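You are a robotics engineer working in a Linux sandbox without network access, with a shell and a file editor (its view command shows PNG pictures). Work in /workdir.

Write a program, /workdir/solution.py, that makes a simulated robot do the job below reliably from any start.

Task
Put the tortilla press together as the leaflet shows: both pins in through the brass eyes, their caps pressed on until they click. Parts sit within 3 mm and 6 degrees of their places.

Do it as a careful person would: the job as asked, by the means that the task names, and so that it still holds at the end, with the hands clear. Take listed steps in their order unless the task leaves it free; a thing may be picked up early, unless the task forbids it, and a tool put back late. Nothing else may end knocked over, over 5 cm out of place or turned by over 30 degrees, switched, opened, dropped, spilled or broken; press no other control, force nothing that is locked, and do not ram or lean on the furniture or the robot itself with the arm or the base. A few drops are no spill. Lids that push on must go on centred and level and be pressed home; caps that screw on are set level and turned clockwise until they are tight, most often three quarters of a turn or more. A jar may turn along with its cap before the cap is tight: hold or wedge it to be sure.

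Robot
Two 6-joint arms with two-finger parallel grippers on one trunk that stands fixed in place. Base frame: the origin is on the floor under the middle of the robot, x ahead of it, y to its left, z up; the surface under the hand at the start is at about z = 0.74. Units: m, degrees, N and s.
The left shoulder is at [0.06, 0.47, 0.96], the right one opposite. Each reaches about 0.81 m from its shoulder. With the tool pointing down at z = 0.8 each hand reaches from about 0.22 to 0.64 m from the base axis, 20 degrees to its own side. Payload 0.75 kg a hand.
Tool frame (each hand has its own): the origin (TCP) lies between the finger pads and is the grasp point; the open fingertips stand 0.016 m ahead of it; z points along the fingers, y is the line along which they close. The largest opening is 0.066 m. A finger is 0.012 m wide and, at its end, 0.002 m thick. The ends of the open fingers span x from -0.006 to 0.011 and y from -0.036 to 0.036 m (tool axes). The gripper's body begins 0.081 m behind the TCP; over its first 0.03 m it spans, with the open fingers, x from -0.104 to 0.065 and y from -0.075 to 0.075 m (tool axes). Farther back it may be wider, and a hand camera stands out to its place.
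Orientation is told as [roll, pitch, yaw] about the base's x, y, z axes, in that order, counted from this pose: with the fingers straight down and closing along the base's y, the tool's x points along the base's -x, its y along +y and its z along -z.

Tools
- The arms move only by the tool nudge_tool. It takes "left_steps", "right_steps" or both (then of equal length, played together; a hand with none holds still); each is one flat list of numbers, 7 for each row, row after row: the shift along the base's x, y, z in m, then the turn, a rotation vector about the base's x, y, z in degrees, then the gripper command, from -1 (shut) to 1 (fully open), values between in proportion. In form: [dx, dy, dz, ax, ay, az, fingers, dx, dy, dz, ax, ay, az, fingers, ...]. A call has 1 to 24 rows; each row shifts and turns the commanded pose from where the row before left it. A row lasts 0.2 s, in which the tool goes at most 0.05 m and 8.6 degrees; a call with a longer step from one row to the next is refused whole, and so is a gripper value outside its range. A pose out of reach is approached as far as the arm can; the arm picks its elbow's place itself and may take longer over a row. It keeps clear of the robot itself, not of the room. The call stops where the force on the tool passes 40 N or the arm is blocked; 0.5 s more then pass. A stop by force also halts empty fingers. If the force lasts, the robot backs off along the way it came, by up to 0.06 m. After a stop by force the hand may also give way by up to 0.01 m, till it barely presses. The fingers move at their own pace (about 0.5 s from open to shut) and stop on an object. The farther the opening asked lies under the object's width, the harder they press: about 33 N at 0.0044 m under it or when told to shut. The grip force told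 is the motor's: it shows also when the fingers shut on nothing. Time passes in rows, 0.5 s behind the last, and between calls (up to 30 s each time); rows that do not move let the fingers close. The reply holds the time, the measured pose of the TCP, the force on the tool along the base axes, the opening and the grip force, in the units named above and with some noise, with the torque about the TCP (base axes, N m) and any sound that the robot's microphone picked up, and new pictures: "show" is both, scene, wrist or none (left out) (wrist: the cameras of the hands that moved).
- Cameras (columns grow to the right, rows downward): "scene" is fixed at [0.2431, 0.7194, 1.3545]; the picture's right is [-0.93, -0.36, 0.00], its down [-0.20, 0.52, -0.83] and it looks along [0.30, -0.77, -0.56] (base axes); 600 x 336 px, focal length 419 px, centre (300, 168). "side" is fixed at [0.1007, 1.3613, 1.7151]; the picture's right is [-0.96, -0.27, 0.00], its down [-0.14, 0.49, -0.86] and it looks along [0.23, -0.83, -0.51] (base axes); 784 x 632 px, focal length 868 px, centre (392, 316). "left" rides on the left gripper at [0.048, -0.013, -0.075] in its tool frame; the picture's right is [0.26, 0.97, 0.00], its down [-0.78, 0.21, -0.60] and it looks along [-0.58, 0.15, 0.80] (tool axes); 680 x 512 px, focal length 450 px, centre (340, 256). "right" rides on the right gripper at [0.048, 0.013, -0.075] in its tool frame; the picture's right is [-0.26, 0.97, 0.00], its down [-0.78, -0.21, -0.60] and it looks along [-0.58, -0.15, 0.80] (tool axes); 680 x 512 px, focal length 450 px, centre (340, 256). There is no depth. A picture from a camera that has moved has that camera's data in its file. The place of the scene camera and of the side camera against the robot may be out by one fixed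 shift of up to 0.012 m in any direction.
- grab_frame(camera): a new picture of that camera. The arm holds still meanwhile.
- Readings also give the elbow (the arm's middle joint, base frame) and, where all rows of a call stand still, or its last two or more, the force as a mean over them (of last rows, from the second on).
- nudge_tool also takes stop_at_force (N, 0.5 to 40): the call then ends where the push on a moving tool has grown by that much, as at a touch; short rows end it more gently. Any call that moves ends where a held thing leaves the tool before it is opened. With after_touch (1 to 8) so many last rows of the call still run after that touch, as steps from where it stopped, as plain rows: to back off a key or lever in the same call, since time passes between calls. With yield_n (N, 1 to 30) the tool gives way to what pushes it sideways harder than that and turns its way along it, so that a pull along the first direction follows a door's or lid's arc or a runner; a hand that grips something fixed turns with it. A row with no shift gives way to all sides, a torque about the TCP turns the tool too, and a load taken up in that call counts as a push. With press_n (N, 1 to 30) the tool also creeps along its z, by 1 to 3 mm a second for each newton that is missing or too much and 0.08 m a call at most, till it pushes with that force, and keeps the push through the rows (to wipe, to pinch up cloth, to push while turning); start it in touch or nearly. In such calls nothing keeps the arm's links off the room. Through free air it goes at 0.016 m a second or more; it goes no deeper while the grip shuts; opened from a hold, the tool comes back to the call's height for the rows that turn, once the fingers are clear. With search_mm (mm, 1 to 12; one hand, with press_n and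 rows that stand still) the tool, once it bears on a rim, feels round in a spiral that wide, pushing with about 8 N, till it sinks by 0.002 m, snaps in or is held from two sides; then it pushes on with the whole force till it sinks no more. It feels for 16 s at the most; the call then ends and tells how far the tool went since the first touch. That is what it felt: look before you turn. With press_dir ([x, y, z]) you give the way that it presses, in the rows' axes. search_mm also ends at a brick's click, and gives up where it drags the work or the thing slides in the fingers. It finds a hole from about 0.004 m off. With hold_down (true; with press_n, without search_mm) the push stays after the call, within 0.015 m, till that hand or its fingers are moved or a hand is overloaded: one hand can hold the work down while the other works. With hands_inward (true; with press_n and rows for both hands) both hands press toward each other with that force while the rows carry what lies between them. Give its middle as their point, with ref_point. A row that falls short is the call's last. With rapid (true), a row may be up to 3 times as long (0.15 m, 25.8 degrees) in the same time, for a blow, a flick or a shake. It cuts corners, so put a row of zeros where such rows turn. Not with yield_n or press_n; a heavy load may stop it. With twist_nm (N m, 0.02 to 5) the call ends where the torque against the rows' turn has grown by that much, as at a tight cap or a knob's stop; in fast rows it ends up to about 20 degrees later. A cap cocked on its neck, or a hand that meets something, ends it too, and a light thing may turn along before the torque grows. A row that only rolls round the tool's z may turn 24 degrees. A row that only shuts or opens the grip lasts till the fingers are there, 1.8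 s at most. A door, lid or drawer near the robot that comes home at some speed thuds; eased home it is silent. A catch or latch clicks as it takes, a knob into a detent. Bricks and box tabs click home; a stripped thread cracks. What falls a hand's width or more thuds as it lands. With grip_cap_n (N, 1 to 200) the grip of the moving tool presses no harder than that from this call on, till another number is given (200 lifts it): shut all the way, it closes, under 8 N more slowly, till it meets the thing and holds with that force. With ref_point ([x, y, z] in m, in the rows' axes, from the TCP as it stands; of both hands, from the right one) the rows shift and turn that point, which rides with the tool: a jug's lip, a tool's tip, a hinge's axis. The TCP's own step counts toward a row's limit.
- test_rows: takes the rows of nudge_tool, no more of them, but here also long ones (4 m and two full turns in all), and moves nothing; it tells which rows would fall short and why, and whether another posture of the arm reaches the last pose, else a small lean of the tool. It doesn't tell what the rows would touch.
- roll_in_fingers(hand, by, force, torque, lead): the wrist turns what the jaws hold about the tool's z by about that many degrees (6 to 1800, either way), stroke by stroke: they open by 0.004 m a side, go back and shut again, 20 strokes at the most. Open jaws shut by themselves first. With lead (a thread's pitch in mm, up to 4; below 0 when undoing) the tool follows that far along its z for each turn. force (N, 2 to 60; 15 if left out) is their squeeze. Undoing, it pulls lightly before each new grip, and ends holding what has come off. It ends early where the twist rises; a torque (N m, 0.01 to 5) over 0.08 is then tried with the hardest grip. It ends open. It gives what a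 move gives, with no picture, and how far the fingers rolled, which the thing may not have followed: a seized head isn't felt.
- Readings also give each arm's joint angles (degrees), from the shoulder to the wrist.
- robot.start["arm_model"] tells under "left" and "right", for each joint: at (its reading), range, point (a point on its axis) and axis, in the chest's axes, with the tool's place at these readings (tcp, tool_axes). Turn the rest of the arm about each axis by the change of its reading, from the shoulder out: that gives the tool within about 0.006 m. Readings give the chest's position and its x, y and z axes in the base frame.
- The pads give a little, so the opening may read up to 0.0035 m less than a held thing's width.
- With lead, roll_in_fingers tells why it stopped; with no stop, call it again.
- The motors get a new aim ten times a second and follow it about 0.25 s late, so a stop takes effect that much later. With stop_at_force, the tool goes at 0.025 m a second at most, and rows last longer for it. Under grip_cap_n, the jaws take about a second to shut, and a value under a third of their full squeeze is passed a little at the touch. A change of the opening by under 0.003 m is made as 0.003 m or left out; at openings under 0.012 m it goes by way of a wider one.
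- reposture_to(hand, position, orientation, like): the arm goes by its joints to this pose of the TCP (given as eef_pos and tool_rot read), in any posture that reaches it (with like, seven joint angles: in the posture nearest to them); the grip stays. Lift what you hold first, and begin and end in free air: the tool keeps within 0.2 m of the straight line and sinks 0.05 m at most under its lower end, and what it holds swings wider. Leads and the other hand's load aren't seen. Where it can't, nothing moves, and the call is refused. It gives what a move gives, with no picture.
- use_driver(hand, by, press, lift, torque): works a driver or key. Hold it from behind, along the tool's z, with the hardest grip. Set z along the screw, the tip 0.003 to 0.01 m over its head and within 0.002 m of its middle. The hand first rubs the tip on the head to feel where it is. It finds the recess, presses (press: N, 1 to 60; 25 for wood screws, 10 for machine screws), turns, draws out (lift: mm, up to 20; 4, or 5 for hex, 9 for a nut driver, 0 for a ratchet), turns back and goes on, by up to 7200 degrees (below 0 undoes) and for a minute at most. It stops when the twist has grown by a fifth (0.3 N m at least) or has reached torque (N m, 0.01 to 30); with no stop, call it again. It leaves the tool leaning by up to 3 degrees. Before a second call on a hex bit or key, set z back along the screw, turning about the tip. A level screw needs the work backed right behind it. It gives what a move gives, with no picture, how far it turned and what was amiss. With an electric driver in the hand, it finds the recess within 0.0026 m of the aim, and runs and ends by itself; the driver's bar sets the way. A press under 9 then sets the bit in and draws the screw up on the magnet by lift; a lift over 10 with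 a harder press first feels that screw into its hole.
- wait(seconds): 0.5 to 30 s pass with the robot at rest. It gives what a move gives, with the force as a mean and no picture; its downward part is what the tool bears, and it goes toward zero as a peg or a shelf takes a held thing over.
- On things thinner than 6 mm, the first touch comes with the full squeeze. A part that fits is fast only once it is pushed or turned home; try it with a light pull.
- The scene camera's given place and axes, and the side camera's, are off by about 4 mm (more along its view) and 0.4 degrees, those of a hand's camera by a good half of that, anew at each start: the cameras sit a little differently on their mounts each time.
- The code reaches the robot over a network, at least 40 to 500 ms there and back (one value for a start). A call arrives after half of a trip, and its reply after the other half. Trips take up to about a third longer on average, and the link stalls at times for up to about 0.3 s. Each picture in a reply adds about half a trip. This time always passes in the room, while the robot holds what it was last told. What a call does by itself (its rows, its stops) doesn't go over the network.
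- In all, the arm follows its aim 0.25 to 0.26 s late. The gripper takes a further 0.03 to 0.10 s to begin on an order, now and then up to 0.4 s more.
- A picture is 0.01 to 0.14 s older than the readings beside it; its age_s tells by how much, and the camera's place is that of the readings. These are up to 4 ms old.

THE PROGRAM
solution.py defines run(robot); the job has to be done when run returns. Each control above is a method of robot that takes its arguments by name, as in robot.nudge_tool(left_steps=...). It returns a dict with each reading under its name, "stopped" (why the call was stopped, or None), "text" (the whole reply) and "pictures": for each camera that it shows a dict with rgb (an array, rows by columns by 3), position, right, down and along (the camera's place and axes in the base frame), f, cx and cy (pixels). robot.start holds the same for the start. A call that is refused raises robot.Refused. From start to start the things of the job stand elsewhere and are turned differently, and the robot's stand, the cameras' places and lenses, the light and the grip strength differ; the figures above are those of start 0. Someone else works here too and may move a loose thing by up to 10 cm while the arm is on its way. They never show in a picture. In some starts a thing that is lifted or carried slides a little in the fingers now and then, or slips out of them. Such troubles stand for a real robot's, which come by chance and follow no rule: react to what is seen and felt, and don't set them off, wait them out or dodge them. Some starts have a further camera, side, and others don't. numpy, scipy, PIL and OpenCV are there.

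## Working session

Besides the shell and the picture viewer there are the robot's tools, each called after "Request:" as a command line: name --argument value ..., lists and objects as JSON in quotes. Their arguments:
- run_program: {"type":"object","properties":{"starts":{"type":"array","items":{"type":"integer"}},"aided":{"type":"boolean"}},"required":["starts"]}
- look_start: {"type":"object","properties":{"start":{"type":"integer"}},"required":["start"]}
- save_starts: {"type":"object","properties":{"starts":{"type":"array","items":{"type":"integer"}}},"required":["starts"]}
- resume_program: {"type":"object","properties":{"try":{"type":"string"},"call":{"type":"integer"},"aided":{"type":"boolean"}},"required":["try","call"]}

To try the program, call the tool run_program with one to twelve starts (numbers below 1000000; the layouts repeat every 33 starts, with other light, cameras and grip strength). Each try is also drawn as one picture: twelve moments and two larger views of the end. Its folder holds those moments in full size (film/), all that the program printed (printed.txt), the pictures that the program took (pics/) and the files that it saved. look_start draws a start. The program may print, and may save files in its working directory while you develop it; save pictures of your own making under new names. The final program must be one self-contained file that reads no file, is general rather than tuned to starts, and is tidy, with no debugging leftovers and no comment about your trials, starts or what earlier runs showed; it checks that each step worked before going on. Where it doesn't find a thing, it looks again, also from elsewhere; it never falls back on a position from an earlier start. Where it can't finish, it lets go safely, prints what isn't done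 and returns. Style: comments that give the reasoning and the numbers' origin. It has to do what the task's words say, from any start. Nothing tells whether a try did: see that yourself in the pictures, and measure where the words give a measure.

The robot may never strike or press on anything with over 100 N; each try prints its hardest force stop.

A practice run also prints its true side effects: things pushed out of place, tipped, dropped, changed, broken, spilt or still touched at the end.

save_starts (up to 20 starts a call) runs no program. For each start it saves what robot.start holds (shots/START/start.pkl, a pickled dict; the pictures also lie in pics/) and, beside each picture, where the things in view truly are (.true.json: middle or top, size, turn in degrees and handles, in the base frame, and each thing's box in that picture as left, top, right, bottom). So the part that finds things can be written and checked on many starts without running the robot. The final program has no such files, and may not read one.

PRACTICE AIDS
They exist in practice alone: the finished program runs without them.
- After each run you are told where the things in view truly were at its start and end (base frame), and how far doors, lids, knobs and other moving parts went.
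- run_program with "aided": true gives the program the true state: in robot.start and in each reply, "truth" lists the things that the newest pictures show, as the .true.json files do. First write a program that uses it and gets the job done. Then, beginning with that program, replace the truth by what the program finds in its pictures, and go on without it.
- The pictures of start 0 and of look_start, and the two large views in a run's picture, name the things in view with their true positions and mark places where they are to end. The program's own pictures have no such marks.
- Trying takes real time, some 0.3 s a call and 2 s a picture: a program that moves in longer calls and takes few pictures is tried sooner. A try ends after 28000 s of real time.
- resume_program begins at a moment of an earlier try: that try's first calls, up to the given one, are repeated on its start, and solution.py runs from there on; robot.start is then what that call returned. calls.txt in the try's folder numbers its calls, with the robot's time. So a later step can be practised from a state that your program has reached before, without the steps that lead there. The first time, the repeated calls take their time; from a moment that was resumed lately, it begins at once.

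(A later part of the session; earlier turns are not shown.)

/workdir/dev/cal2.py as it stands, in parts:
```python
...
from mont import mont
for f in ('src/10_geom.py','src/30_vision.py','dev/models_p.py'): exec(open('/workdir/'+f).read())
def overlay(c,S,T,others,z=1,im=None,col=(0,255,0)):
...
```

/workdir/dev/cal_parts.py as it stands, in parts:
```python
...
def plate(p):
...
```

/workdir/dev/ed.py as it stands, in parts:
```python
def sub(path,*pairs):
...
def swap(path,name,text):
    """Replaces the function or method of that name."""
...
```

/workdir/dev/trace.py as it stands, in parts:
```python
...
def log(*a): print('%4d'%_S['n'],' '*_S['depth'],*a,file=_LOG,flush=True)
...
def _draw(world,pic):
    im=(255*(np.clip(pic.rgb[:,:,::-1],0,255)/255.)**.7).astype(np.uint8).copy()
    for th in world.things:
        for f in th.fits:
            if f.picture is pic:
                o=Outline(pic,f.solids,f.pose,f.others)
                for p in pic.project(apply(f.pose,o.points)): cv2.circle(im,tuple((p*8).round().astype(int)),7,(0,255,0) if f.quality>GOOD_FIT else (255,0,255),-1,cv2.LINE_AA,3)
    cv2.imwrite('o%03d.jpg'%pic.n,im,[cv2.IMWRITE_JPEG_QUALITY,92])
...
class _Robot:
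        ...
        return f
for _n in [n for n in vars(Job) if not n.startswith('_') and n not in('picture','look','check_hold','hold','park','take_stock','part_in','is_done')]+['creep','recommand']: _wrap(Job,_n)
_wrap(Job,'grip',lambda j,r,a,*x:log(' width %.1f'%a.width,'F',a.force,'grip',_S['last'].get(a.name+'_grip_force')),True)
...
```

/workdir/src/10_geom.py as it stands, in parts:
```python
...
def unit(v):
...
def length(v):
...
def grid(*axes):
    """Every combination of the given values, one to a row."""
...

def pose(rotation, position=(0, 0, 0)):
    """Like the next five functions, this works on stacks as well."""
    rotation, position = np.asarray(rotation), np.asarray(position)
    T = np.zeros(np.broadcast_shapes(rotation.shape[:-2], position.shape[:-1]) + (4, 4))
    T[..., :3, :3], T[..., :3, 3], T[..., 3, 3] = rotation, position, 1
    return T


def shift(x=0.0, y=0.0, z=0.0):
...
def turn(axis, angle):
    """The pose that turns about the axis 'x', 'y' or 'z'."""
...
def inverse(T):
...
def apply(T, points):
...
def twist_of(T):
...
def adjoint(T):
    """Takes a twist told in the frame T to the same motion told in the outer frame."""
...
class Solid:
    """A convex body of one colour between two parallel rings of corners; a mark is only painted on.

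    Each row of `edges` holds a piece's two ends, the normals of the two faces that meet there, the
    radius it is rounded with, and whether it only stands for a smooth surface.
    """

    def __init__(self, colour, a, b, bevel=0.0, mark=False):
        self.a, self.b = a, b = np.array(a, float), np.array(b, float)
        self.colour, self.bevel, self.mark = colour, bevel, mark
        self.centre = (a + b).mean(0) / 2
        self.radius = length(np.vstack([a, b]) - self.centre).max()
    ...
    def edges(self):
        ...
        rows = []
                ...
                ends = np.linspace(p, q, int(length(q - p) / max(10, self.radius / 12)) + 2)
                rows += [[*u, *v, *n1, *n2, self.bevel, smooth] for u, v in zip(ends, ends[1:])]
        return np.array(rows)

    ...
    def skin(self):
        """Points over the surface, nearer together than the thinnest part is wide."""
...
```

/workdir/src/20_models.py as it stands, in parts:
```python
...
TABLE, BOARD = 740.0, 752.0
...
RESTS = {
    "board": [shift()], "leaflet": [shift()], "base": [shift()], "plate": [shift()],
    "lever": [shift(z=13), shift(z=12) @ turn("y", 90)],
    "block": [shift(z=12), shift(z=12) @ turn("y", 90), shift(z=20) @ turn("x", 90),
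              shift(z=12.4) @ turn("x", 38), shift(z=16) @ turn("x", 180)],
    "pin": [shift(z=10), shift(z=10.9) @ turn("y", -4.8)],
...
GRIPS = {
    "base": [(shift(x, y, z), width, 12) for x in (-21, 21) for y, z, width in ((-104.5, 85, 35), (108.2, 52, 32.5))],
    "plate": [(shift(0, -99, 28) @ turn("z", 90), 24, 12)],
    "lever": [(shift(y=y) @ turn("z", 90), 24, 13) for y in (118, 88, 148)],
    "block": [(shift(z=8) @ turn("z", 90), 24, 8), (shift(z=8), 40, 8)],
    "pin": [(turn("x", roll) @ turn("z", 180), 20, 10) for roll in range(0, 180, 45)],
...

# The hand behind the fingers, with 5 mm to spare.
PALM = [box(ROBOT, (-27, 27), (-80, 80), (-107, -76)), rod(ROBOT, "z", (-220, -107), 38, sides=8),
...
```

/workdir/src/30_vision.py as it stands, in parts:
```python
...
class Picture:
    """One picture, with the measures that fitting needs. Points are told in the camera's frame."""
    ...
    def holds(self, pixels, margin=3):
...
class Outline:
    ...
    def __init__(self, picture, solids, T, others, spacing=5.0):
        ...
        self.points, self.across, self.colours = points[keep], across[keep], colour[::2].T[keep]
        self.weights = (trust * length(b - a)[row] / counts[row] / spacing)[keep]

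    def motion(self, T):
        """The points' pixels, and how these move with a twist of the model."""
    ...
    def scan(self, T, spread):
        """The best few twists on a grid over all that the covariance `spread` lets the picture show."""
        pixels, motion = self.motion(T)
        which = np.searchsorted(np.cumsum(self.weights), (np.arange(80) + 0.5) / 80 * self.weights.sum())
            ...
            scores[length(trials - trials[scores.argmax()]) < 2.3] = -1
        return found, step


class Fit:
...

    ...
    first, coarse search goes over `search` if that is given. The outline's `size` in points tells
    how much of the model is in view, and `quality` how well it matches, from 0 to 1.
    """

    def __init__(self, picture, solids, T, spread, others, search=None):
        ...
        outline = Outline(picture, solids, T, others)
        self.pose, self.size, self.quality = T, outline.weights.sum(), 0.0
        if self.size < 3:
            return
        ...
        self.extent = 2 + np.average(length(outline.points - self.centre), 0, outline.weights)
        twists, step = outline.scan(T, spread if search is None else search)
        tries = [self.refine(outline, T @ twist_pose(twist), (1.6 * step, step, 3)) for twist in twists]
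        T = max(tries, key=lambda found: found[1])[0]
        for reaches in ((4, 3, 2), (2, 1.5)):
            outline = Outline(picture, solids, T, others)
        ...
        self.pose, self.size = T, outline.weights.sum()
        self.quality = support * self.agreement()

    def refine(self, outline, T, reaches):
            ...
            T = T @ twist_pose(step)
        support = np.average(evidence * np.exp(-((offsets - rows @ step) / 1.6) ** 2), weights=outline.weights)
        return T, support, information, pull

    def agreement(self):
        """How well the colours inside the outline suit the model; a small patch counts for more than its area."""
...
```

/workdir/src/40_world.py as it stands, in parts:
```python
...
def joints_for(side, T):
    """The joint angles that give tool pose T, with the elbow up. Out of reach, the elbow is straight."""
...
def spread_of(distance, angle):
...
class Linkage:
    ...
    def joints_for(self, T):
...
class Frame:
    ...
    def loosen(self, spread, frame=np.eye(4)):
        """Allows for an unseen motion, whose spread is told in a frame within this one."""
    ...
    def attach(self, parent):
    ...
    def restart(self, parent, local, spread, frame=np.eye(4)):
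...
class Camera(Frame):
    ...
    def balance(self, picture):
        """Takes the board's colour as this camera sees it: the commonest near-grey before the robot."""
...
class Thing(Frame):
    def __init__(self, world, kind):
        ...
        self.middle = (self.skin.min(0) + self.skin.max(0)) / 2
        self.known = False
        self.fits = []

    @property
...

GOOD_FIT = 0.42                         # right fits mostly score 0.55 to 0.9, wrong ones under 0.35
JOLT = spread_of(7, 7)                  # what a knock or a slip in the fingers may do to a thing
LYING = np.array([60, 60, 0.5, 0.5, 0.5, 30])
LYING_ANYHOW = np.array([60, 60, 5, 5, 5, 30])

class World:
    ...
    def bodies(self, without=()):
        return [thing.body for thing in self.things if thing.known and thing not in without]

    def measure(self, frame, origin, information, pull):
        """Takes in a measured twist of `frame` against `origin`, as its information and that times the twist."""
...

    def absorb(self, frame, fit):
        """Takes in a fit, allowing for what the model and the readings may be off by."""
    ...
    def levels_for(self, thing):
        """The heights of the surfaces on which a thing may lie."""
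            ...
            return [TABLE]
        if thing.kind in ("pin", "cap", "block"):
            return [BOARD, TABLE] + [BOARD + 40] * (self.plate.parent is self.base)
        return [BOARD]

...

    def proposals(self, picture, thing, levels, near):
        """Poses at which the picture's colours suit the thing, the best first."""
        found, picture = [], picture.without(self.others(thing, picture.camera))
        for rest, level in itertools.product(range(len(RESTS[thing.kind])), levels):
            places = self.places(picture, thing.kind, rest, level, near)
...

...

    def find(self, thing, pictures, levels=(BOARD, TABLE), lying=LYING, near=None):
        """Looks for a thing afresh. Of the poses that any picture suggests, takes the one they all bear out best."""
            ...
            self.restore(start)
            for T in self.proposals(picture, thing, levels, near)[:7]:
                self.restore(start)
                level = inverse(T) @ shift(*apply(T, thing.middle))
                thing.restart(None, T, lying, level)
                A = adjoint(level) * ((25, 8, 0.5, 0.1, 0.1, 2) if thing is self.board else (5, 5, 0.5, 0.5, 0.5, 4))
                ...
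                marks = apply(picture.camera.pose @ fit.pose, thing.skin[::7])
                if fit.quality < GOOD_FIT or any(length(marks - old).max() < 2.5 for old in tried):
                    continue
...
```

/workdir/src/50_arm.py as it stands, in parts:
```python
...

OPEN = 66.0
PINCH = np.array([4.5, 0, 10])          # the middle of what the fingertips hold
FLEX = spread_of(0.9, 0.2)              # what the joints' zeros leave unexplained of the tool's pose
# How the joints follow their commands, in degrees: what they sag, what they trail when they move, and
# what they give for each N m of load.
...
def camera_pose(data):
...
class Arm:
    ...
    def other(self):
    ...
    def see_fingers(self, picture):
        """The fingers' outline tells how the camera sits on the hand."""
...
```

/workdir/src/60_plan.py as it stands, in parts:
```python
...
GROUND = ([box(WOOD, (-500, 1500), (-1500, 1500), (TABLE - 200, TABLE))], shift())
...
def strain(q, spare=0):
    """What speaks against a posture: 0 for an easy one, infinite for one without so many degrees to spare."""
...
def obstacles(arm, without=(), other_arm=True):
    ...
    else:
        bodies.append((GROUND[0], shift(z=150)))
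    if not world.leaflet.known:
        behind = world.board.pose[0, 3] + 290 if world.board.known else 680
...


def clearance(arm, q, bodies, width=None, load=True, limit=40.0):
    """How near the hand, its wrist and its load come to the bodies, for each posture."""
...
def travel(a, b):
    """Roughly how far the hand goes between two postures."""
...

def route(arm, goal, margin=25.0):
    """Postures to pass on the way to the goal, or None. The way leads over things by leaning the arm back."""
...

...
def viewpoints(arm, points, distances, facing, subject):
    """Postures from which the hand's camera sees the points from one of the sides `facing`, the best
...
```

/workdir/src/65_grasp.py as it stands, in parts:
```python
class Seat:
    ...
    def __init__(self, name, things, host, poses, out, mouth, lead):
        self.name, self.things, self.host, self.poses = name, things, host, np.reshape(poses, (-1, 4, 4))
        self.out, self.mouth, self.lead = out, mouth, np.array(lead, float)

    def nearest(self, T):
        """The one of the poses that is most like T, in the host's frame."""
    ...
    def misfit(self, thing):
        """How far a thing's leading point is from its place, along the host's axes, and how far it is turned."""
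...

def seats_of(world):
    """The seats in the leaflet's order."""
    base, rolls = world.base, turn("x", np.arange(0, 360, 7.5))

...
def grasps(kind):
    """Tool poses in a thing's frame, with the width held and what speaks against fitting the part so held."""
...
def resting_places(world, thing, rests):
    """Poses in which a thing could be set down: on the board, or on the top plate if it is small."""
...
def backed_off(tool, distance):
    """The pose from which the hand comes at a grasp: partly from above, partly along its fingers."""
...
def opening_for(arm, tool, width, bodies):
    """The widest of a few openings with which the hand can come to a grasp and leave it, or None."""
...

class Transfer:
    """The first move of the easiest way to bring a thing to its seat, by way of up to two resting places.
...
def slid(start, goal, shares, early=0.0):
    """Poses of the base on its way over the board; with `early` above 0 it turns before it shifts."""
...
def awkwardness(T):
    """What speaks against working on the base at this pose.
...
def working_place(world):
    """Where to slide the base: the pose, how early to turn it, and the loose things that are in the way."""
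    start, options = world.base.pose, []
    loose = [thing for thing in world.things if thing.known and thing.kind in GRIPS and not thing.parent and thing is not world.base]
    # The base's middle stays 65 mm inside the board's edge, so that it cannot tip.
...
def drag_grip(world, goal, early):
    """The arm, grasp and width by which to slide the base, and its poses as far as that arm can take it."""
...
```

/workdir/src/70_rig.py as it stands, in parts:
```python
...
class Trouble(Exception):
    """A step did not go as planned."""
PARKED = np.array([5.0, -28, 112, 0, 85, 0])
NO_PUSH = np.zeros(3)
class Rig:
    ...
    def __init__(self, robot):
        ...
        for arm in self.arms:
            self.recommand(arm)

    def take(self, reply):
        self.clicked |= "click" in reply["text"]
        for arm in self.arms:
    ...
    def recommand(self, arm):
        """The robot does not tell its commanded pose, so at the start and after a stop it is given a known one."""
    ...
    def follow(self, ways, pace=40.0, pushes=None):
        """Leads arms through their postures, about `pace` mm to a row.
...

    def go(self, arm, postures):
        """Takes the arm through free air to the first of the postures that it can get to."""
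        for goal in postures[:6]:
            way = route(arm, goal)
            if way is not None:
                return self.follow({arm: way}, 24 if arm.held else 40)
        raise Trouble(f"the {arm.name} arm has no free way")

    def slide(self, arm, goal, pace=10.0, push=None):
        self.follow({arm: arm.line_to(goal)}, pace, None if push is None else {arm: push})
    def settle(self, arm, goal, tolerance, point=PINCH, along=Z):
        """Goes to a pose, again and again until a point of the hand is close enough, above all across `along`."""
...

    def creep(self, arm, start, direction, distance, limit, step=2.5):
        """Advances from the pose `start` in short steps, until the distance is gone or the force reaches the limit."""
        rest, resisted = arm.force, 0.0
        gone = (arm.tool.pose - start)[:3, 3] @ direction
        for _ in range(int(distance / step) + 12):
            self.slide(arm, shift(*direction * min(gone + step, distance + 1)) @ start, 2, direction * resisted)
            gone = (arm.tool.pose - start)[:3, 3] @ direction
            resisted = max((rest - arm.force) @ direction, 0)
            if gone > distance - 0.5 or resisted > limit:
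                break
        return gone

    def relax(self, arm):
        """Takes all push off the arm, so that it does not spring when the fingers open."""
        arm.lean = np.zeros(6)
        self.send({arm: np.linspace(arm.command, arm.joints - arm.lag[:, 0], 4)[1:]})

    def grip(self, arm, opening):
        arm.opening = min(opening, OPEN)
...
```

```bash
cd /workdir && python3 - <<'E'
import sys;sys.path.insert(0,'dev')
from ed import *
sub('src/10_geom.py',"radius it is rounded with, and whether it only stands for a smooth surface.","radius it is rounded with, whether it only stands for a smooth surface, and the colour.",
"self.bevel, smooth] for u, v","self.bevel, smooth, self.colour] for u, v")
sub('src/30_vision.py',
"""        self.weights = (trust * length(b - a)[row] / counts[row] / spacing)[keep]
""","""        self.weights = (trust * length(b - a)[row] / counts[row] / spacing)[keep]
        self.own = edges[keep, 14].astype(int)
""",
"""        return found, step

""","""        return found, step, sizes[0]

""",
'''        """The best few twists on a grid over all that the covariance `spread` lets the picture show."""
''','''        """The best few twists on a grid over all that the covariance `spread` lets the picture show,
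        the grid's step, and the spread in pixels."""
''',
"""        self.pose, self.size, self.quality = T, outline.weights.sum(), 0.0
""","""        self.pose, self.size, self.quality, self.leeway = T, outline.weights.sum(), 0.0, 0.0
""",
"twists, step = outline.scan","twists, step, self.leeway = outline.scan",
"""        T = max(tries, key=lambda found: found[1])[0]
""","""        T = max(tries, key=lambda found: found[1].sum())[0]
""",
"""        self.quality = support * self.agreement()
""","""        self.quality = support.sum() / self.size * self.agreement()
        shares = np.bincount(outline.own, outline.weights)
        self.weakest = (np.bincount(outline.own, support)[shares > self.size / 5] / shares[shares > self.size / 5]).min()
""",
"""        support = np.average(evidence * np.exp(-((offsets - rows @ step) / 1.6) ** 2), weights=outline.weights)
""","""        support = outline.weights * evidence * np.exp(-((offsets - rows @ step) / 1.6) ** 2)
""",
"""    how much of the model is in view, and `quality` how well it matches, from 0 to 1.
""","""    how much of the model is in view, and `quality` how well it matches, from 0 to 1. `weakest` tells
    the same of the edges of its worst colour, and `leeway` how many pixels the search had.
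""")
sub('src/40_world.py',
"""        self.known = False
        self.fits = []
""","""        self.small = kind in ("block", "pin", "cap")
        self.known = self.fallen = False
        self.fits = []
""",
"""GOOD_FIT = 0.42                         # right fits mostly score 0.55 to 0.9, wrong ones under 0.35
JOLT = spread_of(7, 7)                  # what a knock or a slip in the fingers may do to a thing
""","""# Right fits mostly score 0.5 to 0.9, wrong ones under 0.3. Where a thing is expected, less will do.
FAIR_FIT, GOOD_FIT = 0.34, 0.44
""",
"LYING_ANYHOW = np.array([60, 60, 5, 5, 5, 30])","LYING_ANYHOW = np.array([60, 60, 8, 8, 8, 30])",
"""def find(self, thing, pictures, levels=(BOARD, TABLE), lying=LYING, near=None):""","def find(self, thing, pictures, near=None):",
"self.proposals(picture, thing, levels, near)[:7]","self.proposals(picture, thing, near)[:7]",
"def proposals(self, picture, thing, levels, near):","def proposals(self, picture, thing, near):",
"range(len(RESTS[thing.kind])), levels):","range(len(RESTS[thing.kind])), self.levels_for(thing)):",
"thing.restart(None, T, lying, level)","thing.restart(None, T, LYING_ANYHOW if thing.fallen else LYING, level)",
"if fit.quality < GOOD_FIT or any(","if fit.quality < GOOD_FIT or fit.weakest < 0.3 or any(",
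"""        if thing.kind in ("pin", "cap", "block"):
            return [BOARD, TABLE] + [BOARD + 40] * (self.plate.parent is self.base)
""","""        if thing.fallen:
            return [BOARD, TABLE, BOARD + 22, BOARD + 42]
        if thing.small:
            return [BOARD, TABLE] + [self.plate.pose[2, 3] + 16] * self.plate.known
""",
"if thing.known and thing not in without]","if thing.placed and thing not in without]",
)
swap('src/40_world.py','seen','''
    def placed(self):
        """Whether it is known, and so is any part that it sits in."""
        return self.known and (not isinstance(self.parent, Thing) or self.parent.placed)

    @property
    def loose(self):
        return self.kind in GRIPS and not self.parent

    @property
    def seen(self):
        """Whether the latest pictures showed it where it is thought to be."""
        return any(fit.quality > FAIR_FIT for fit in self.fits)

    @property
    def missed(self):
        """Whether they should have shown it, and did not."""
        return not self.seen and any(fit.size > (12 if self.small else 50) for fit in self.fits)

    def jolt(self, share=1.0):
        """Allows for what a knock or a slip may do to a part in its seat, in the fingers or on the table."""
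        if isinstance(self.parent, Thing):
            self.loosen(share * spread_of(3, 4), shift(*self.middle))
        elif self.parent:
            self.loosen(share * np.array([7, 1, 7, 3, 12, 3]), inverse(self.local) @ shift(*PINCH))
        else:
            level = inverse(self.pose) @ shift(*apply(self.pose, self.middle))
            self.loosen(share * np.array([7, 7, 0.3, 0.3, 0.3, 5]), level)
''')
swap('src/40_world.py','track','''
    def track(self, picture, thing, doubted):
        """Fits a thing where it is expected or, if that matches much better, a little way off."""
        fit = self.fit(picture, thing)
        # A short piece of outline matches something anywhere, given enough leeway.
        if fit.size < 6 + 2.5 * fit.leeway:
            return False
        if fit.quality < 0.65 and (fit.size > 15 if doubted else fit.size > 80 and thing.loose):
            before = self.covariance.copy()
            thing.jolt()
            jolted = self.fit(picture, thing)
            if jolted.quality > max(fit.quality + 0.1, GOOD_FIT) and jolted.size > 0.6 * fit.size:
                fit = jolted
            else:
                self.covariance = before
        if fit.quality > FAIR_FIT:
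            self.absorb(thing, fit)
        thing.fits.append(fit)
        return True
''')
swap('src/40_world.py','observe','''
    def observe(self, pictures, things, doubted=()):
        for thing in self.things:
            thing.fits = []
            thing.loosen(spread_of(0.06, 0.02))
        tasks = [(picture, thing) for thing in self.things if thing.placed and thing in things for picture in pictures]
        # What was too vague at first gets a second turn, when the rest has shown where the camera is.
        for _ in range(2):
            tasks = [(picture, thing) for picture, thing in tasks if not self.track(picture, thing, thing in doubted)]
''')
sub('src/50_arm.py',"""OPEN = 66.0
PINCH = np.array([4.5, 0, 10])          # the middle of what the fingertips hold
""","")
sub('src/20_models.py',"# The hand behind the fingers","""OPEN = 66.0
PINCH = np.array([4.5, 0, 10])        # the middle of what the fingertips hold, in the tool's frame

# The hand behind the fingers""")
sub('src/60_plan.py',"""    else:
        bodies.append((GROUND[0], shift(z=150)))""","""    if not (world.board.known and world.base.known):
        bodies.append((GROUND[0], shift(z=150)))""","def route(arm, goal, margin=25.0):","def route(arm, goal, margin):")
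swap('src/70_rig.py','go','''
    def go(self, arm, postures):
        """Takes the arm through free air to the first of the postures that it can get to."""
        for goal, margin in itertools.product(postures[:6], (38, 20)):
            way = route(arm, goal, margin)
            if way is not None:
                return self.follow({arm: way}, 24 if arm.held else 40)
        raise Trouble(f"the {arm.name} arm has no free way")
''')
swap('src/70_rig.py','creep','''
    def creep(self, arm, start, direction, distance, limit, step=2.5):
        """Advances from the pose `start` in short steps, pushing harder where it sticks, up to the limit in N.

        Returns how far it got.
        """
        gone, push = (arm.tool.pose - start)[:3, 3] @ direction, 0.0
        for _ in range(int(2 * distance / step) + 16):
            self.slide(arm, shift(*direction * min(gone + step, distance + 1)) @ start, 2, direction * push)
            gained = (arm.tool.pose - start)[:3, 3] @ direction - gone
            gone += gained
            if gone > distance - 0.5 or (gained < 0.4 and push == limit):
                break
            # Sideways the arm yields 3 mm to the newton, so a push that moves it is changed only gently.
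            push = np.clip(push + (1 + 0.4 * push if gained < 0.4 else 0.3 * (0.8 * step - gained)), 0, limit)
        self.world.base.jolt(0.08)
        return gone
''')
sub('src/65_grasp.py',"""        self.out, self.mouth, self.lead = out, mouth, np.array(lead, float)
""","""        self.out, self.mouth, self.lead = out, mouth, np.array(lead, float)
        self.part = None                # the part that has been seen to sit there
""",
"""

def seats_of(world):""","""
    def depth(self, thing, aside=3.0):
        \"\"\"How far a thing is in the mouth, if it is in line with it.\"\"\"
        miss, angle = self.misfit(thing)
        in_line = thing.placed and length(np.cross(miss, self.out)) < aside and angle < 25 and miss @ self.out > -6
        return self.mouth - miss @ self.out if in_line else -np.inf

    @property
    def outward(self):
        return self.host.pose[:3, :3] @ self.out


def seats_of(world):""",
"""    if thing.kind in ("pin", "cap", "block"):
        surfaces""","""    if thing.small and world.plate.placed:
        surfaces""",
"if thing.known and thing.kind in GRIPS and not thing.parent and thing is not world.base]","if thing.known and thing.loose and thing is not world.base]",
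"""class Transfer:""",'''def easiest(arm, tools, widths, costs, bodies):
    """Of these grasps in the room, the number and the cost of the easiest that the hand has room for."""
    costs = costs + strain(arm.joints_for(tools), 2) + strain(arm.joints_for(backed_off(tools, 60)), 2)
    for i in np.argsort(costs)[:min(150, np.isfinite(costs).sum())]:
        if opening_for(arm, tools[i], widths[i], bodies):
            return i, costs[i]
    return None, np.inf


def spare_place(arm):
    """Where the arm can most easily set down what it holds."""
    thing = arm.held
    places = resting_places(arm.world, thing, RESTS[thing.kind][:3])
    tools = places @ inverse(thing.local)
    costs = travel(arm.joints, arm.joints_for(tools)) / 500 + 4 * tools[:, 2, 1] ** 2
    best, _ = easiest(arm, tools, np.full(len(tools), round(arm.width)), costs, obstacles(arm, other_arm=False))
    if best is None:
        raise Trouble(f"there is no room for the {thing.kind}")
    return places[best]


class Transfer:''')
E
cat > src/80_job.py <<'E'
# ------------------------------------------------------------------------ looking and handling

class Worker(Rig):
    """Finds things, picks them up and sets them down."""

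    def __init__(self, robot):
        super().__init__(robot)
        self.fixed = [Camera(self.world, name, None, camera_pose(data), spread_of(8, 0.4))
                      for name, data in robot.start["pictures"].items() if name in ("scene", "side")]

    def picture(self, camera):
        return Picture(camera, self.robot.grab_frame(camera=camera.name)["pictures"][camera.name])

    def look(self, arms, *things):
        pictures = [self.picture(arm.camera) for arm in arms]
        self.world.observe(pictures, [self.world.base, self.world.plate, *things], things)
        return pictures

    def park(self, *arms):
        for arm in arms:
            if travel(arm.joints, PARKED) > 60:
                self.go(arm, [PARKED])

    def watch(self, arms, points, distances, facing=Z, subject=None):
        """Takes the one of the arms that gets the better view to where it sees the points."""
        views = {arm: viewpoints(arm, points, distances, facing, subject) for arm in arms}
        arm = min(arms, key=lambda arm: views[arm][1])
        arm.opening = OPEN
        self.go(arm, views[arm][0])
        return arm

    def take_stock(self, pictures):
        """Checks on everything that the pictures should show, and looks in them for what is missing."""
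        world = self.world
        for picture in pictures:
            picture.camera.balance(picture)
        things = [thing for thing in world.things if not thing.small or pictures[0].camera not in self.fixed]
        world.observe(pictures, things, [thing for thing in things if thing.loose])
        for thing in things:
            thing.known &= not (thing.loose and thing.missed)
        for thing in things:
            # A pin's head looks just like a cap, so the pins have to be known first.
            needed = [] if thing in world.things[:3] else world.pins if thing.kind == "cap" else [world.board]
            if not thing.known and all(other.known for other in needed):
                world.find(thing, pictures)

    def survey(self):
        """Looks over the work from afar, which also calibrates both arms, and then piece by piece if need be."""
        world = self.world
        self.park(*self.arms)
        self.take_stock([self.picture(camera) for camera in self.fixed])
        wide = [(side * x, 20, (125, 170), (380, 520)) for side in (1, -1) for x in (50, 215)]
        close = [(side * x, y, (80, 90), (230, 330)) for side in (1, -1) for x in (70, 210, 350) for y in (-110, 110)]
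        for number, (x, y, half, distances) in enumerate(wide + close):
            if number >= len(wide) and not world.missing():
                return
            arm = self.arms[x > 0]
            middle = world.board.pose if world.board.known else shift(480, 0, TABLE) @ turn("z", -90)
            self.park(arm.other)
            self.watch([arm], apply(middle @ shift(x, y), grid(*np.outer(half, np.linspace(-1, 1, 5)), [20])), distances)
            picture = self.picture(arm.camera)
            arm.see_fingers(picture)
            self.take_stock([picture])

    def view(self, thing, facing):
        """Takes a close picture of a thing with whichever hand is better placed for it."""
        points = apply(thing.pose, thing.skin[::len(thing.skin) // 15])
        near = 130 + 0.6 * np.ptp(thing.skin, axis=0).max()
        arm = self.watch([arm for arm in self.arms if not arm.held], points, (near, near + 90), facing, thing)
        return self.picture(arm.camera)

    def inspect(self, thing):
        """Looks at a thing from close by. A loose one is found afresh, as its two ends can now be told apart."""
        world, T = self.world, thing.pose
        across = {"cap": 0.8, "lever": 0.6, "block": 0.6}.get(thing.kind, 0) * unit(T[:3, 0] * (1, 1, 0))
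        pictures = [self.view(thing, [Z + across, Z - across])]
        world.observe(pictures, world.things[:3] + [thing] * bool(thing.parent), [thing])
        if not (thing.seen or world.find(thing, pictures, apply(T, thing.middle))):
            world.lose(thing)
            raise Trouble(f"the {thing.kind} is not where it was")

    def seize(self, arm, thing, grasp, width):
        """Shuts the hand on a thing, aiming by the hand's own camera on the way."""
        opening = opening_for(arm, thing.pose @ grasp, width, obstacles(arm, other_arm=False)) or width + 8
        arm.opening = min(opening, OPEN)
        self.go(arm, [arm.joints_for(backed_off(thing.pose @ grasp, 60))])
        for distance in (24, 0):
            self.look([arm], thing)
            if not thing.seen:
                raise Trouble(f"the {thing.kind} has moved")
            self.settle(arm, backed_off(thing.pose @ grasp, distance), 1.2)
        self.grip(arm, 0)
        # The pads give, so the opening reads up to 3.5 mm under the width.
        if not width - 5 < arm.width < width + 2.5:
            raise Trouble(f"the {thing.kind} is not in the fingers")

    def pick(self, arm, thing, grasp, width):
        self.park(arm.other)
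        self.seize(arm, thing, grasp, width)
        self.hold(arm, thing, grasp)
        self.slide(arm, shift(z=45) @ arm.tool.pose)
        self.check_hold(arm)

    def hold(self, arm, thing, grasp):
        """From now on the thing goes with the hand, whose pads have centred and squared it."""
        arm.held = thing
        thing.attach(arm.tool)
        thing.loosen((1, 3, 1, 3, 2, 3), grasp @ shift(*PINCH))
        A = adjoint(inverse(grasp @ shift(*PINCH)))
        information = A.T @ np.diag(np.array([99, 0.5, 99, 1.5, 99, 1.5]) ** -2.0) @ A
        self.world.measure(thing, arm.tool, information, information @ twist_of(inverse(grasp @ thing.local)))

    def check_hold(self, arm, *watchers):
        """Sees how the thing lies in the fingers now."""
        thing = arm.held
        thing.jolt(0.12)
        self.look([arm, *watchers], thing)
        if arm.width < 5 or not thing.seen:
            raise Trouble(f"the {thing.kind} has slipped")

    def let_go(self, arm, host=None):
        thing = arm.held
        self.relax(arm)
        if thing:
            thing.attach(host)
            thing.loosen(spread_of(1, 1.5), shift(*thing.middle))
            thing.fallen = False
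        arm.held = None
        width = round(arm.width)
        self.grip(arm, opening_for(arm, arm.tool.pose, width, obstacles(arm, [thing], other_arm=False)) or width + 12)
        self.slide(arm, backed_off(arm.tool.pose, 60))

    def put_down(self, arm, place):
        thing = arm.held
        self.go(arm, [arm.joints_for(shift(z=40) @ place @ inverse(thing.local))])
        self.check_hold(arm)
        above = shift(z=6) @ place @ inverse(thing.local)
        self.settle(arm, above, 2)
        self.creep(arm, above, -Z, 14, 2)
        self.let_go(arm)

    def fetch(self, thing, seat):
        """Gets a thing into a hand that can bring it to its seat, by way of resting places if need be."""
        for _ in range(4):
            self.inspect(thing)
            move = Transfer(self.world, thing, seat)
            self.pick(move.arm, thing, move.grasp, move.width)
            if move.place is None:
                return move.arm
            self.put_down(move.arm, move.place)
        raise Trouble(f"the {thing.kind} cannot be got into the right grip")

    def retake(self, thing):
        """Takes hold of a pin or cap that is already on its way into its seat, with a free hand."""
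        tools, widths, fitting = grasps(thing.kind)
        costs = fitting + (thing.pose @ tools)[:, 2, 1] ** 2
        options = [(*easiest(arm, thing.pose @ tools, widths, costs, obstacles(arm, other_arm=False)), arm)
                   for arm in self.arms if not arm.held]
        best, _, arm = min(options, key=lambda option: option[1])
        if best is None:
            raise Trouble(f"no hand can get at the {thing.kind}")
        self.seize(arm, thing, tools[best], widths[best])
        self.hold(arm, thing, tools[best])
        return arm


E
cat > src/85_job.py <<'E'
# ----------------------------------------------------------------------------------- the job

class Job(Worker):
    def __init__(self, robot):
        super().__init__(robot)
        self.seats = seats_of(self.world)

    def position_base(self):
        """Slides the base to where both hands can work on it, having first cleared its way."""
        world, base = self.world, self.world.base
        goal, early, in_way = working_place(world)
        if awkwardness(base.pose) < awkwardness(goal) + (3 if self.seats[0].part else 1.5):
            return
        world.reserved = [(base.solids[:1], T) for T in slid(base.pose, goal, np.linspace(0, 1, 7), early)]
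        for thing in reversed(in_way):
            self.inspect(thing)
            move = Transfer(world, thing, next(seat for seat in self.seats if thing in seat.things), goal)
            self.pick(move.arm, thing, move.grasp, move.width)
            self.put_down(move.arm, move.place)
        world.reserved = []
        for _ in range(5):
            arm, grasp, width, poses = drag_grip(world, goal, early)
            self.park(arm.other)
            self.seize(arm, base, grasp, width)
            self.drag(arm, poses)
            self.let_go(arm)
            self.inspect(base)
            if awkwardness(base.pose) < awkwardness(goal) + 0.8:
                break

    def drag(self, arm, poses):
        base = self.world.base
        grasp, rest = inverse(base.pose) @ arm.tool.pose, arm.force
        for T in [*poses[1:], poses[-1], poses[-1]]:
            self.slide(arm, T @ grasp, 5, 0.8 * (rest - arm.force) * (1, 1, 0))
        base.restart(None, slid(base.pose, arm.tool.pose @ inverse(grasp), 1.0), (3, 3, 0.5, 0.5, 0.5, 3))

    def present(self, arm, seat):
        """Brings the held part to just before its seat, and returns the pose chosen for it in the host's frame."""
        thing = arm.held
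        tools = seat.host.pose @ seat.poses @ inverse(thing.local)
        q = arm.joints_for(shift(*np.outer(seat.outward, (0, seat.mouth / 2, seat.mouth + 20)))[:, None] @ tools)
        costs = strain(q).sum(0) + tools[:, 2, 1] ** 2
        bodies = obstacles(arm, other_arm=False)
        for i in np.argsort(costs)[:np.isfinite(costs).sum()]:
            if clearance(arm, q[:, i], bodies, load=False).min() > -1.5:
                self.go(arm, [q[-1, i]])
                return seat.poses[i]
        raise Trouble(f"the {thing.kind} lies badly in the fingers")

    def aim(self, arm, seat, wanted, watchers):
        """Lines the held part up 3 mm before the mouth, and returns the tool's pose for that."""
        thing = arm.held
        for _ in range(4):
            self.check_hold(arm, *watchers)
            if not (seat.host.seen or self.world.base.seen):
                raise Trouble("the press has moved")
            before = seat.host.pose @ shift(*seat.out * (seat.mouth + 3)) @ wanted @ inverse(thing.local)
            lead = apply(thing.local, seat.lead)
            miss = apply(before, lead) - apply(arm.tool.pose, lead)
            self.settle(arm, before, 0.5, lead, seat.outward)
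            if length(miss) < 2.5:
                break
        return before

    def enter(self, arm, seat, wanted, watchers, offsets):
        """Tries the held part in the mouth; where it does not go in, tries again a little aside."""
        thing = arm.held
        for offset in offsets:
            before = self.aim(arm, seat, shift(*offset) @ wanted, watchers)
            self.creep(arm, before, -seat.outward, 10, 2.4)
            self.check_hold(arm, *watchers)
            if seat.depth(thing) > 3.5:
                return
            self.slide(arm, before, 3, NO_PUSH)
        raise Trouble(f"the {thing.kind} does not go in")

    def confirm(self, seat, thing, arms):
        """Counts a part as fitted once a picture shows it in its seat, with the hands off."""
        self.look(arms, thing)
        if not (thing.seen and seat.holds(thing)):
            self.inspect(thing)
        if not seat.holds(thing):
            raise Trouble(f"the {seat.name} is not home")
        seat.part = thing

    def fit_bar(self, seat, thing):
        arm = self.fetch(thing, seat)
        wanted = self.present(arm, seat)
        bore = seat.host.pose @ shift(*apply(wanted, seat.lead))
        self.watch([arm.other], apply(bore, grid((-31, -13, 13, 31), (-10, 10), (14, 30))), (150, 240), Z, thing)
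        wall = np.sign(wanted[1, 3]) * Y
        self.enter(arm, seat, wanted, [arm.other], np.outer((0, 0, 0.7, -0.7, 1.4, -1.4), X) - 1.2 * wall)
        self.creep(arm, arm.tool.pose, -Z, 30, 2.4)
        self.check_hold(arm, arm.other)
        # With its round end against the fork's back wall, its bore is in line with the eye.
        self.creep(arm, arm.tool.pose, bore[:3, :3] @ wall, 5, 1)
        self.let_go(arm, seat.host)
        self.confirm(seat, thing, [arm.other])

    def fit_block(self, seat, thing):
        arm = self.fetch(thing, seat)
        wanted = self.present(arm, seat)
        self.watch([arm.other], apply(seat.host.pose @ wanted, grid((-6, 6), (-6, 6), (2, 8))), (130, 220),
                   Z - 2 * arm.other.side * Y, thing)
        self.enter(arm, seat, wanted, [arm.other], spiral(Z, 0.3, 8))
        self.creep(arm, arm.tool.pose, -Z, 14, 5)
        self.let_go(arm, seat.host)
        self.confirm(seat, thing, [arm.other])

    def fit_pin(self, seat, thing):
        if thing.parent:
            self.inspect(thing)
        if seat.depth(thing) > 3.5:
            arm = self.retake(thing)
        else:
            arm = self.fetch(thing, seat)
            self.enter(arm, seat, self.present(arm, seat), [], spiral(X, 1.0, 6))
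        self.creep(arm, arm.tool.pose, -seat.outward, seat.mouth - seat.depth(thing, 10) + 4, 4, 4)
        self.check_hold(arm)
        self.let_go(arm, seat.host)
        self.confirm(seat, thing, [arm])

    def fit_cap(self, seat, thing):
        pin = self.seats[self.seats.index(seat) - 1].part
        arm = self.fetch(thing, seat)
        brace = self.retake(pin)
        self.creep(brace, brace.tool.pose, seat.outward, 4, 1)
        self.enter(arm, seat, self.present(arm, seat), [], spiral(X, 0.8, 6))
        self.squeeze(arm, brace, seat)
        self.let_go(arm, seat.host)
        self.let_go(brace, seat.host)
        self.confirm(seat, thing, [arm])

    def squeeze(self, arm, brace, seat):
        self.clicked = False
        for force in range(3, 34, 3):
            self.follow({a: [a.joints] for a in self.arms}, 2, {arm: -force * seat.outward, brace: force * seat.outward})
            if self.clicked:
                break
        self.follow({a: [a.joints] for a in self.arms}, 2, {arm: NO_PUSH, brace: NO_PUSH})

    def fill(self, seat):
        free = [thing for thing in seat.things if thing.placed and all(thing is not s.part for s in self.seats)]
        if not free:
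            raise Trouble(f"the {seat.name} is not to be seen")
        thing = min(free, key=lambda thing: length(seat.misfit(thing)[0]))
        {"pin": self.fit_pin, "cap": self.fit_cap, "block": self.fit_block}.get(thing.kind, self.fit_bar)(seat, thing)


E
python3 - <<'E'
import sys;sys.path.insert(0,'dev')
from ed import *
sub('src/10_geom.py','''def pose(rotation''','''def spiral(axis, step, count):
    """Evenly spread offsets across one of the main axes, from the middle outward."""
    turns = np.arange(count)[:, None]
    return step * np.sqrt(turns) * (np.cos(2.4 * turns) * np.roll(axis, 1) + np.sin(2.4 * turns) * np.roll(axis, 2))


def pose(rotation''')
sub('src/65_grasp.py','''    def depth(self''','''    def holds(self, thing):
        """The task allows 3 mm and 6 degrees; a little is kept in hand for the picture's error."""
        miss, angle = self.misfit(thing)
        return thing.placed and length(miss) < 2.6 and angle < 5.5

    def depth(self''')
sub('src/40_world.py','''    def measure(self''','''    def missing(self):
        return [thing for thing in self.things if not thing.known and thing is not self.leaflet]

    def lose(self, thing):
        """Forgets where a thing is. Out of a hand or a seat, it may have come to lie anyhow."""
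        thing.fallen |= bool(thing.parent)
        thing.attach(None)
        thing.known = False

    def measure(self''')
sub('src/70_rig.py',"""            self.recommand(arm)

    def take""","""            self.recommand(arm)
        self.follow({arm: [arm.joints + (0, -10, 4, 0, 0, 0), PARKED] for arm in self.arms})

    def take""")
sub('dev/trace.py',"[n for n in vars(Job) if","[n for n in [*vars(Job),*vars(Worker)] if","'part_in','is_done'","'view','aim'","f.quality>GOOD_FIT","f.quality>FAIR_FIT")
E
cat > dev/x_1.py <<'E'
def run(robot):
    job=Job(_Robot(robot));w=job.world;S=job.seats
    try:
        job.survey();job.position_base()
        for s in S: job.fill(s)
    except Exception: log(traceback.format_exc())
E
python3 dev/build.py dev/trace.py dev/x_1.py && python3 -c "import solution" && sed -i 's/w.find(th,\(.*\),w.levels_for(th))/w.find(th,\1)/' dev/t_find.py && cat dev/t_find.py | head -20
```

```text
exec(open('/workdir/dev/lib.py').read())
cams=sys.argv[1].split(',');vi=int(sys.argv[2]);ims=[]
for s in map(int,sys.argv[3:]):
    st,views,_=pickle.load(open(f'runs/009_start{s}/log.pkl','rb'));w=World();t0=time.time()
    A={h:Arm(w,h,st) for h in('left','right')}
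    C={h:A[h].camera for h in A}
    for c in('scene','side'): C[c]=Camera(w,c,None,camera_pose(st['pictures'][c]),spread_of(8,.4))
    v=views[vi]
    for a in A.values(): a.read(v)
    P=[Picture(C[c],v['pictures'][c]) for c in cams];o=[]
    for p in P: p.camera.balance(p)
    for p in P:
        if p.camera.name in A: o.append('f%.2f'%A[p.camera.name].see_fingers(p).quality)
    tr=truth_of(s)
    for th in w.things:
        t1=time.time()
        ok=w.find(th,P,levels=(TABLE,) if th.kind in('board','leaflet') else (BOARD,TABLE) if w.board.known else (BOARD,));e=err_of(th,tr)
        o.append(f"{th.kind[:4]} "+('MISS' if not ok else ('%.0f/%.0f'%(length(e[0]),e[1]) if e else str((th.pose[:2,3]-w.board.pose[:2,3]).round())+'%.0f'%yaw_of(th.pose))+' '+','.join(f.picture.camera.name[0]+'%.0f'%(f.quality*100) for f in th.fits if f.size>3)))
    print(s,'%.0fs'%(time.time()-t0),' | '.join(o),flush=True);ims+=[draw(w,p) for p in P]
mont(ims[:9],'tmp/m1.png',3,1)
```

Request:
run_program --starts '[28,19,32]' --aided true

```text
start 28: the program ran to its end; ended at 290 s after 175 calls; force stops 0; side effects: press pin0 is still touched; press cap1 is still touched; picture: runs/013_start28/film.png
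truly, at the start (base frame, m): press base middle [0.427, 0.008, 0.805], turned -90.0 degrees; top plate middle [0.447, 0.233, 0.772], turned -90.0 degrees; brass wear block middle [0.484, -0.288, 0.766], turned -42.0 degrees; walnut lever middle [0.405, -0.142, 0.765], turned -90.0 degrees; red-headed pivot pin middle [0.427, -0.255, 0.762], turned 172.0 degrees; red-headed pivot pin middle [0.352, -0.255, 0.762], turned 172.0 degrees; red pin cap middle [0.282, 0.277, 0.762], turned 175.0 degrees; red pin cap middle [0.282, 0.187, 0.762], turned 175.0 degrees; grey prep board middle [0.402, 0.008, 0.752], turned -90.0 degrees; press leaflet middle [0.692, 0.014, 0.873], turned -87.0 degrees
truly, at the end (base frame, m): press base middle [0.429, 0.01, 0.805], turned -89.0 degrees; top plate middle [0.444, 0.01, 0.797], turned -89.0 degrees; brass wear block middle [0.484, -0.288, 0.766], turned -42.0 degrees; walnut lever middle [0.406, -0.142, 0.765], turned -90.0 degrees; red-headed pivot pin middle [0.532, 0.008, 0.805], turned -179.0 degrees; red-headed pivot pin middle [0.352, -0.255, 0.762], turned 172.0 degrees; red pin cap middle [0.282, 0.278, 0.762], turned 175.0 degrees; red pin cap middle [0.531, 0.054, 0.805], turned -179.0 degrees; grey prep board middle [0.402, 0.008, 0.752], turned -90.0 degrees; press leaflet middle [0.692, 0.014, 0.873], turned -87.0 degrees
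truly, parts that move: brown carton back bottom flap turns from 90 (shut) to 0 (open) degrees: 0 at the start, 0 to 0 on the way, 0 at the end

start 19: the program ran to its end; ended at 342 s after 188 calls; force stops 0; side effects: press pin0 is still touched; press cap1 is still touched; picture: runs/013_start19/film.png
truly, at the start (base frame, m): press base middle [0.43, 0.015, 0.805], turned -90.0 degrees; top plate middle [0.459, 0.27, 0.772], turned -112.0 degrees; brass wear block middle [0.578, -0.168, 0.754], turned 90.0 degrees; walnut lever middle [0.409, -0.135, 0.765], turned -90.0 degrees; red-headed pivot pin middle [0.43, -0.248, 0.762], turned 172.0 degrees; red-headed pivot pin middle [0.355, -0.248, 0.762], turned 172.0 degrees; red pin cap middle [0.285, 0.285, 0.762], turned 175.0 degrees; red pin cap middle [0.285, 0.195, 0.762], turned 175.0 degrees; grey prep board middle [0.405, 0.015, 0.752], turned -90.0 degrees
truly, at the end (base frame, m): press base middle [0.432, 0.018, 0.805], turned -89.0 degrees; top plate middle [0.448, 0.018, 0.797], turned -89.0 degrees; brass wear block middle [0.578, -0.168, 0.754], turned 90.0 degrees; walnut lever middle [0.409, -0.134, 0.765], turned -90.0 degrees; red-headed pivot pin middle [0.536, 0.016, 0.805], turned -179.0 degrees; red-headed pivot pin middle [0.356, -0.247, 0.762], turned 172.0 degrees; red pin cap middle [0.285, 0.286, 0.762], turned 175.0 degrees; red pin cap middle [0.535, 0.061, 0.805], turned -179.0 degrees; grey prep board middle [0.406, 0.016, 0.752], turned -90.0 degrees; press leaflet middle [0.722, -0.061, 0.873], turned -90.0 degrees
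truly, parts that move: brown carton right bottom flap turns from 90 (shut) to 0 (open) degrees: -0 at the start, -0 to -0 on the way, -0 at the end; brown carton right wall turns from 90 (shut) to 0 (open) degrees: 2 at the start, 2 to 2 on the way, 2 at the end; brown carton back bottom flap turns from 90 (shut) to 0 (open) degrees: 0 at the start, 0 to 0 on the way, 0 at the end; brown carton right top flap turns from 90 (shut) to 0 (open) degrees: -0 at the start, -0 to -0 on the way, -0 at the end; brown carton back top flap turns from 90 (shut) to 0 (open) degrees: 0 at the start, 0 to 0 on the way, 0 at the end; brown carton back wall turns from 90 (shut) to 0 (open) degrees: 178 at the start, 178 to 178 on the way, 178 at the end

start 32: the program ran to its end; ended at 389 s after 212 calls; force stops 0; side effects: press pin0 is still touched; press cap1 is still touched; picture: runs/013_start32/film.png
truly, at the start (base frame, m): press base middle [0.531, -0.019, 0.805], turned -94.0 degrees; top plate middle [0.585, 0.192, 0.772], turned -98.0 degrees; brass wear block middle [0.666, -0.322, 0.766], turned -125.0 degrees; walnut lever middle [0.354, -0.245, 0.765], turned 9.0 degrees; red-headed pivot pin middle [0.529, -0.298, 0.762], turned 172.0 degrees; red-headed pivot pin middle [0.454, -0.297, 0.762], turned 172.0 degrees; red pin cap middle [0.386, 0.236, 0.762], turned 174.0 degrees; red pin cap middle [0.386, 0.146, 0.762], turned 174.0 degrees; grey prep board middle [0.505, -0.035, 0.752], turned -90.0 degrees
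truly, at the end (base frame, m): press base middle [0.416, 0.002, 0.804], turned -89.0 degrees; top plate middle [0.431, 0.002, 0.796], turned -89.0 degrees; brass wear block middle [0.666, -0.322, 0.766], turned -125.0 degrees; walnut lever middle [0.353, -0.245, 0.765], turned 9.0 degrees; red-headed pivot pin middle [0.519, -0.001, 0.805], turned -179.0 degrees; red-headed pivot pin middle [0.454, -0.297, 0.762], turned 172.0 degrees; red pin cap middle [0.386, 0.236, 0.762], turned 175.0 degrees; red pin cap middle [0.519, 0.045, 0.805], turned 179.0 degrees; grey prep board middle [0.505, -0.034, 0.752], turned -90.0 degrees; press leaflet middle [0.841, -0.073, 0.873], turned -87.0 degrees; red tape gun middle [0.574, 0.469, 0.769], turned 10.0 degrees
truly, parts that move: brown carton back bottom flap turns from 90 (shut) to 0 (open) degrees: 0 at the start, 0 to 0 on the way, 0 at the end
```

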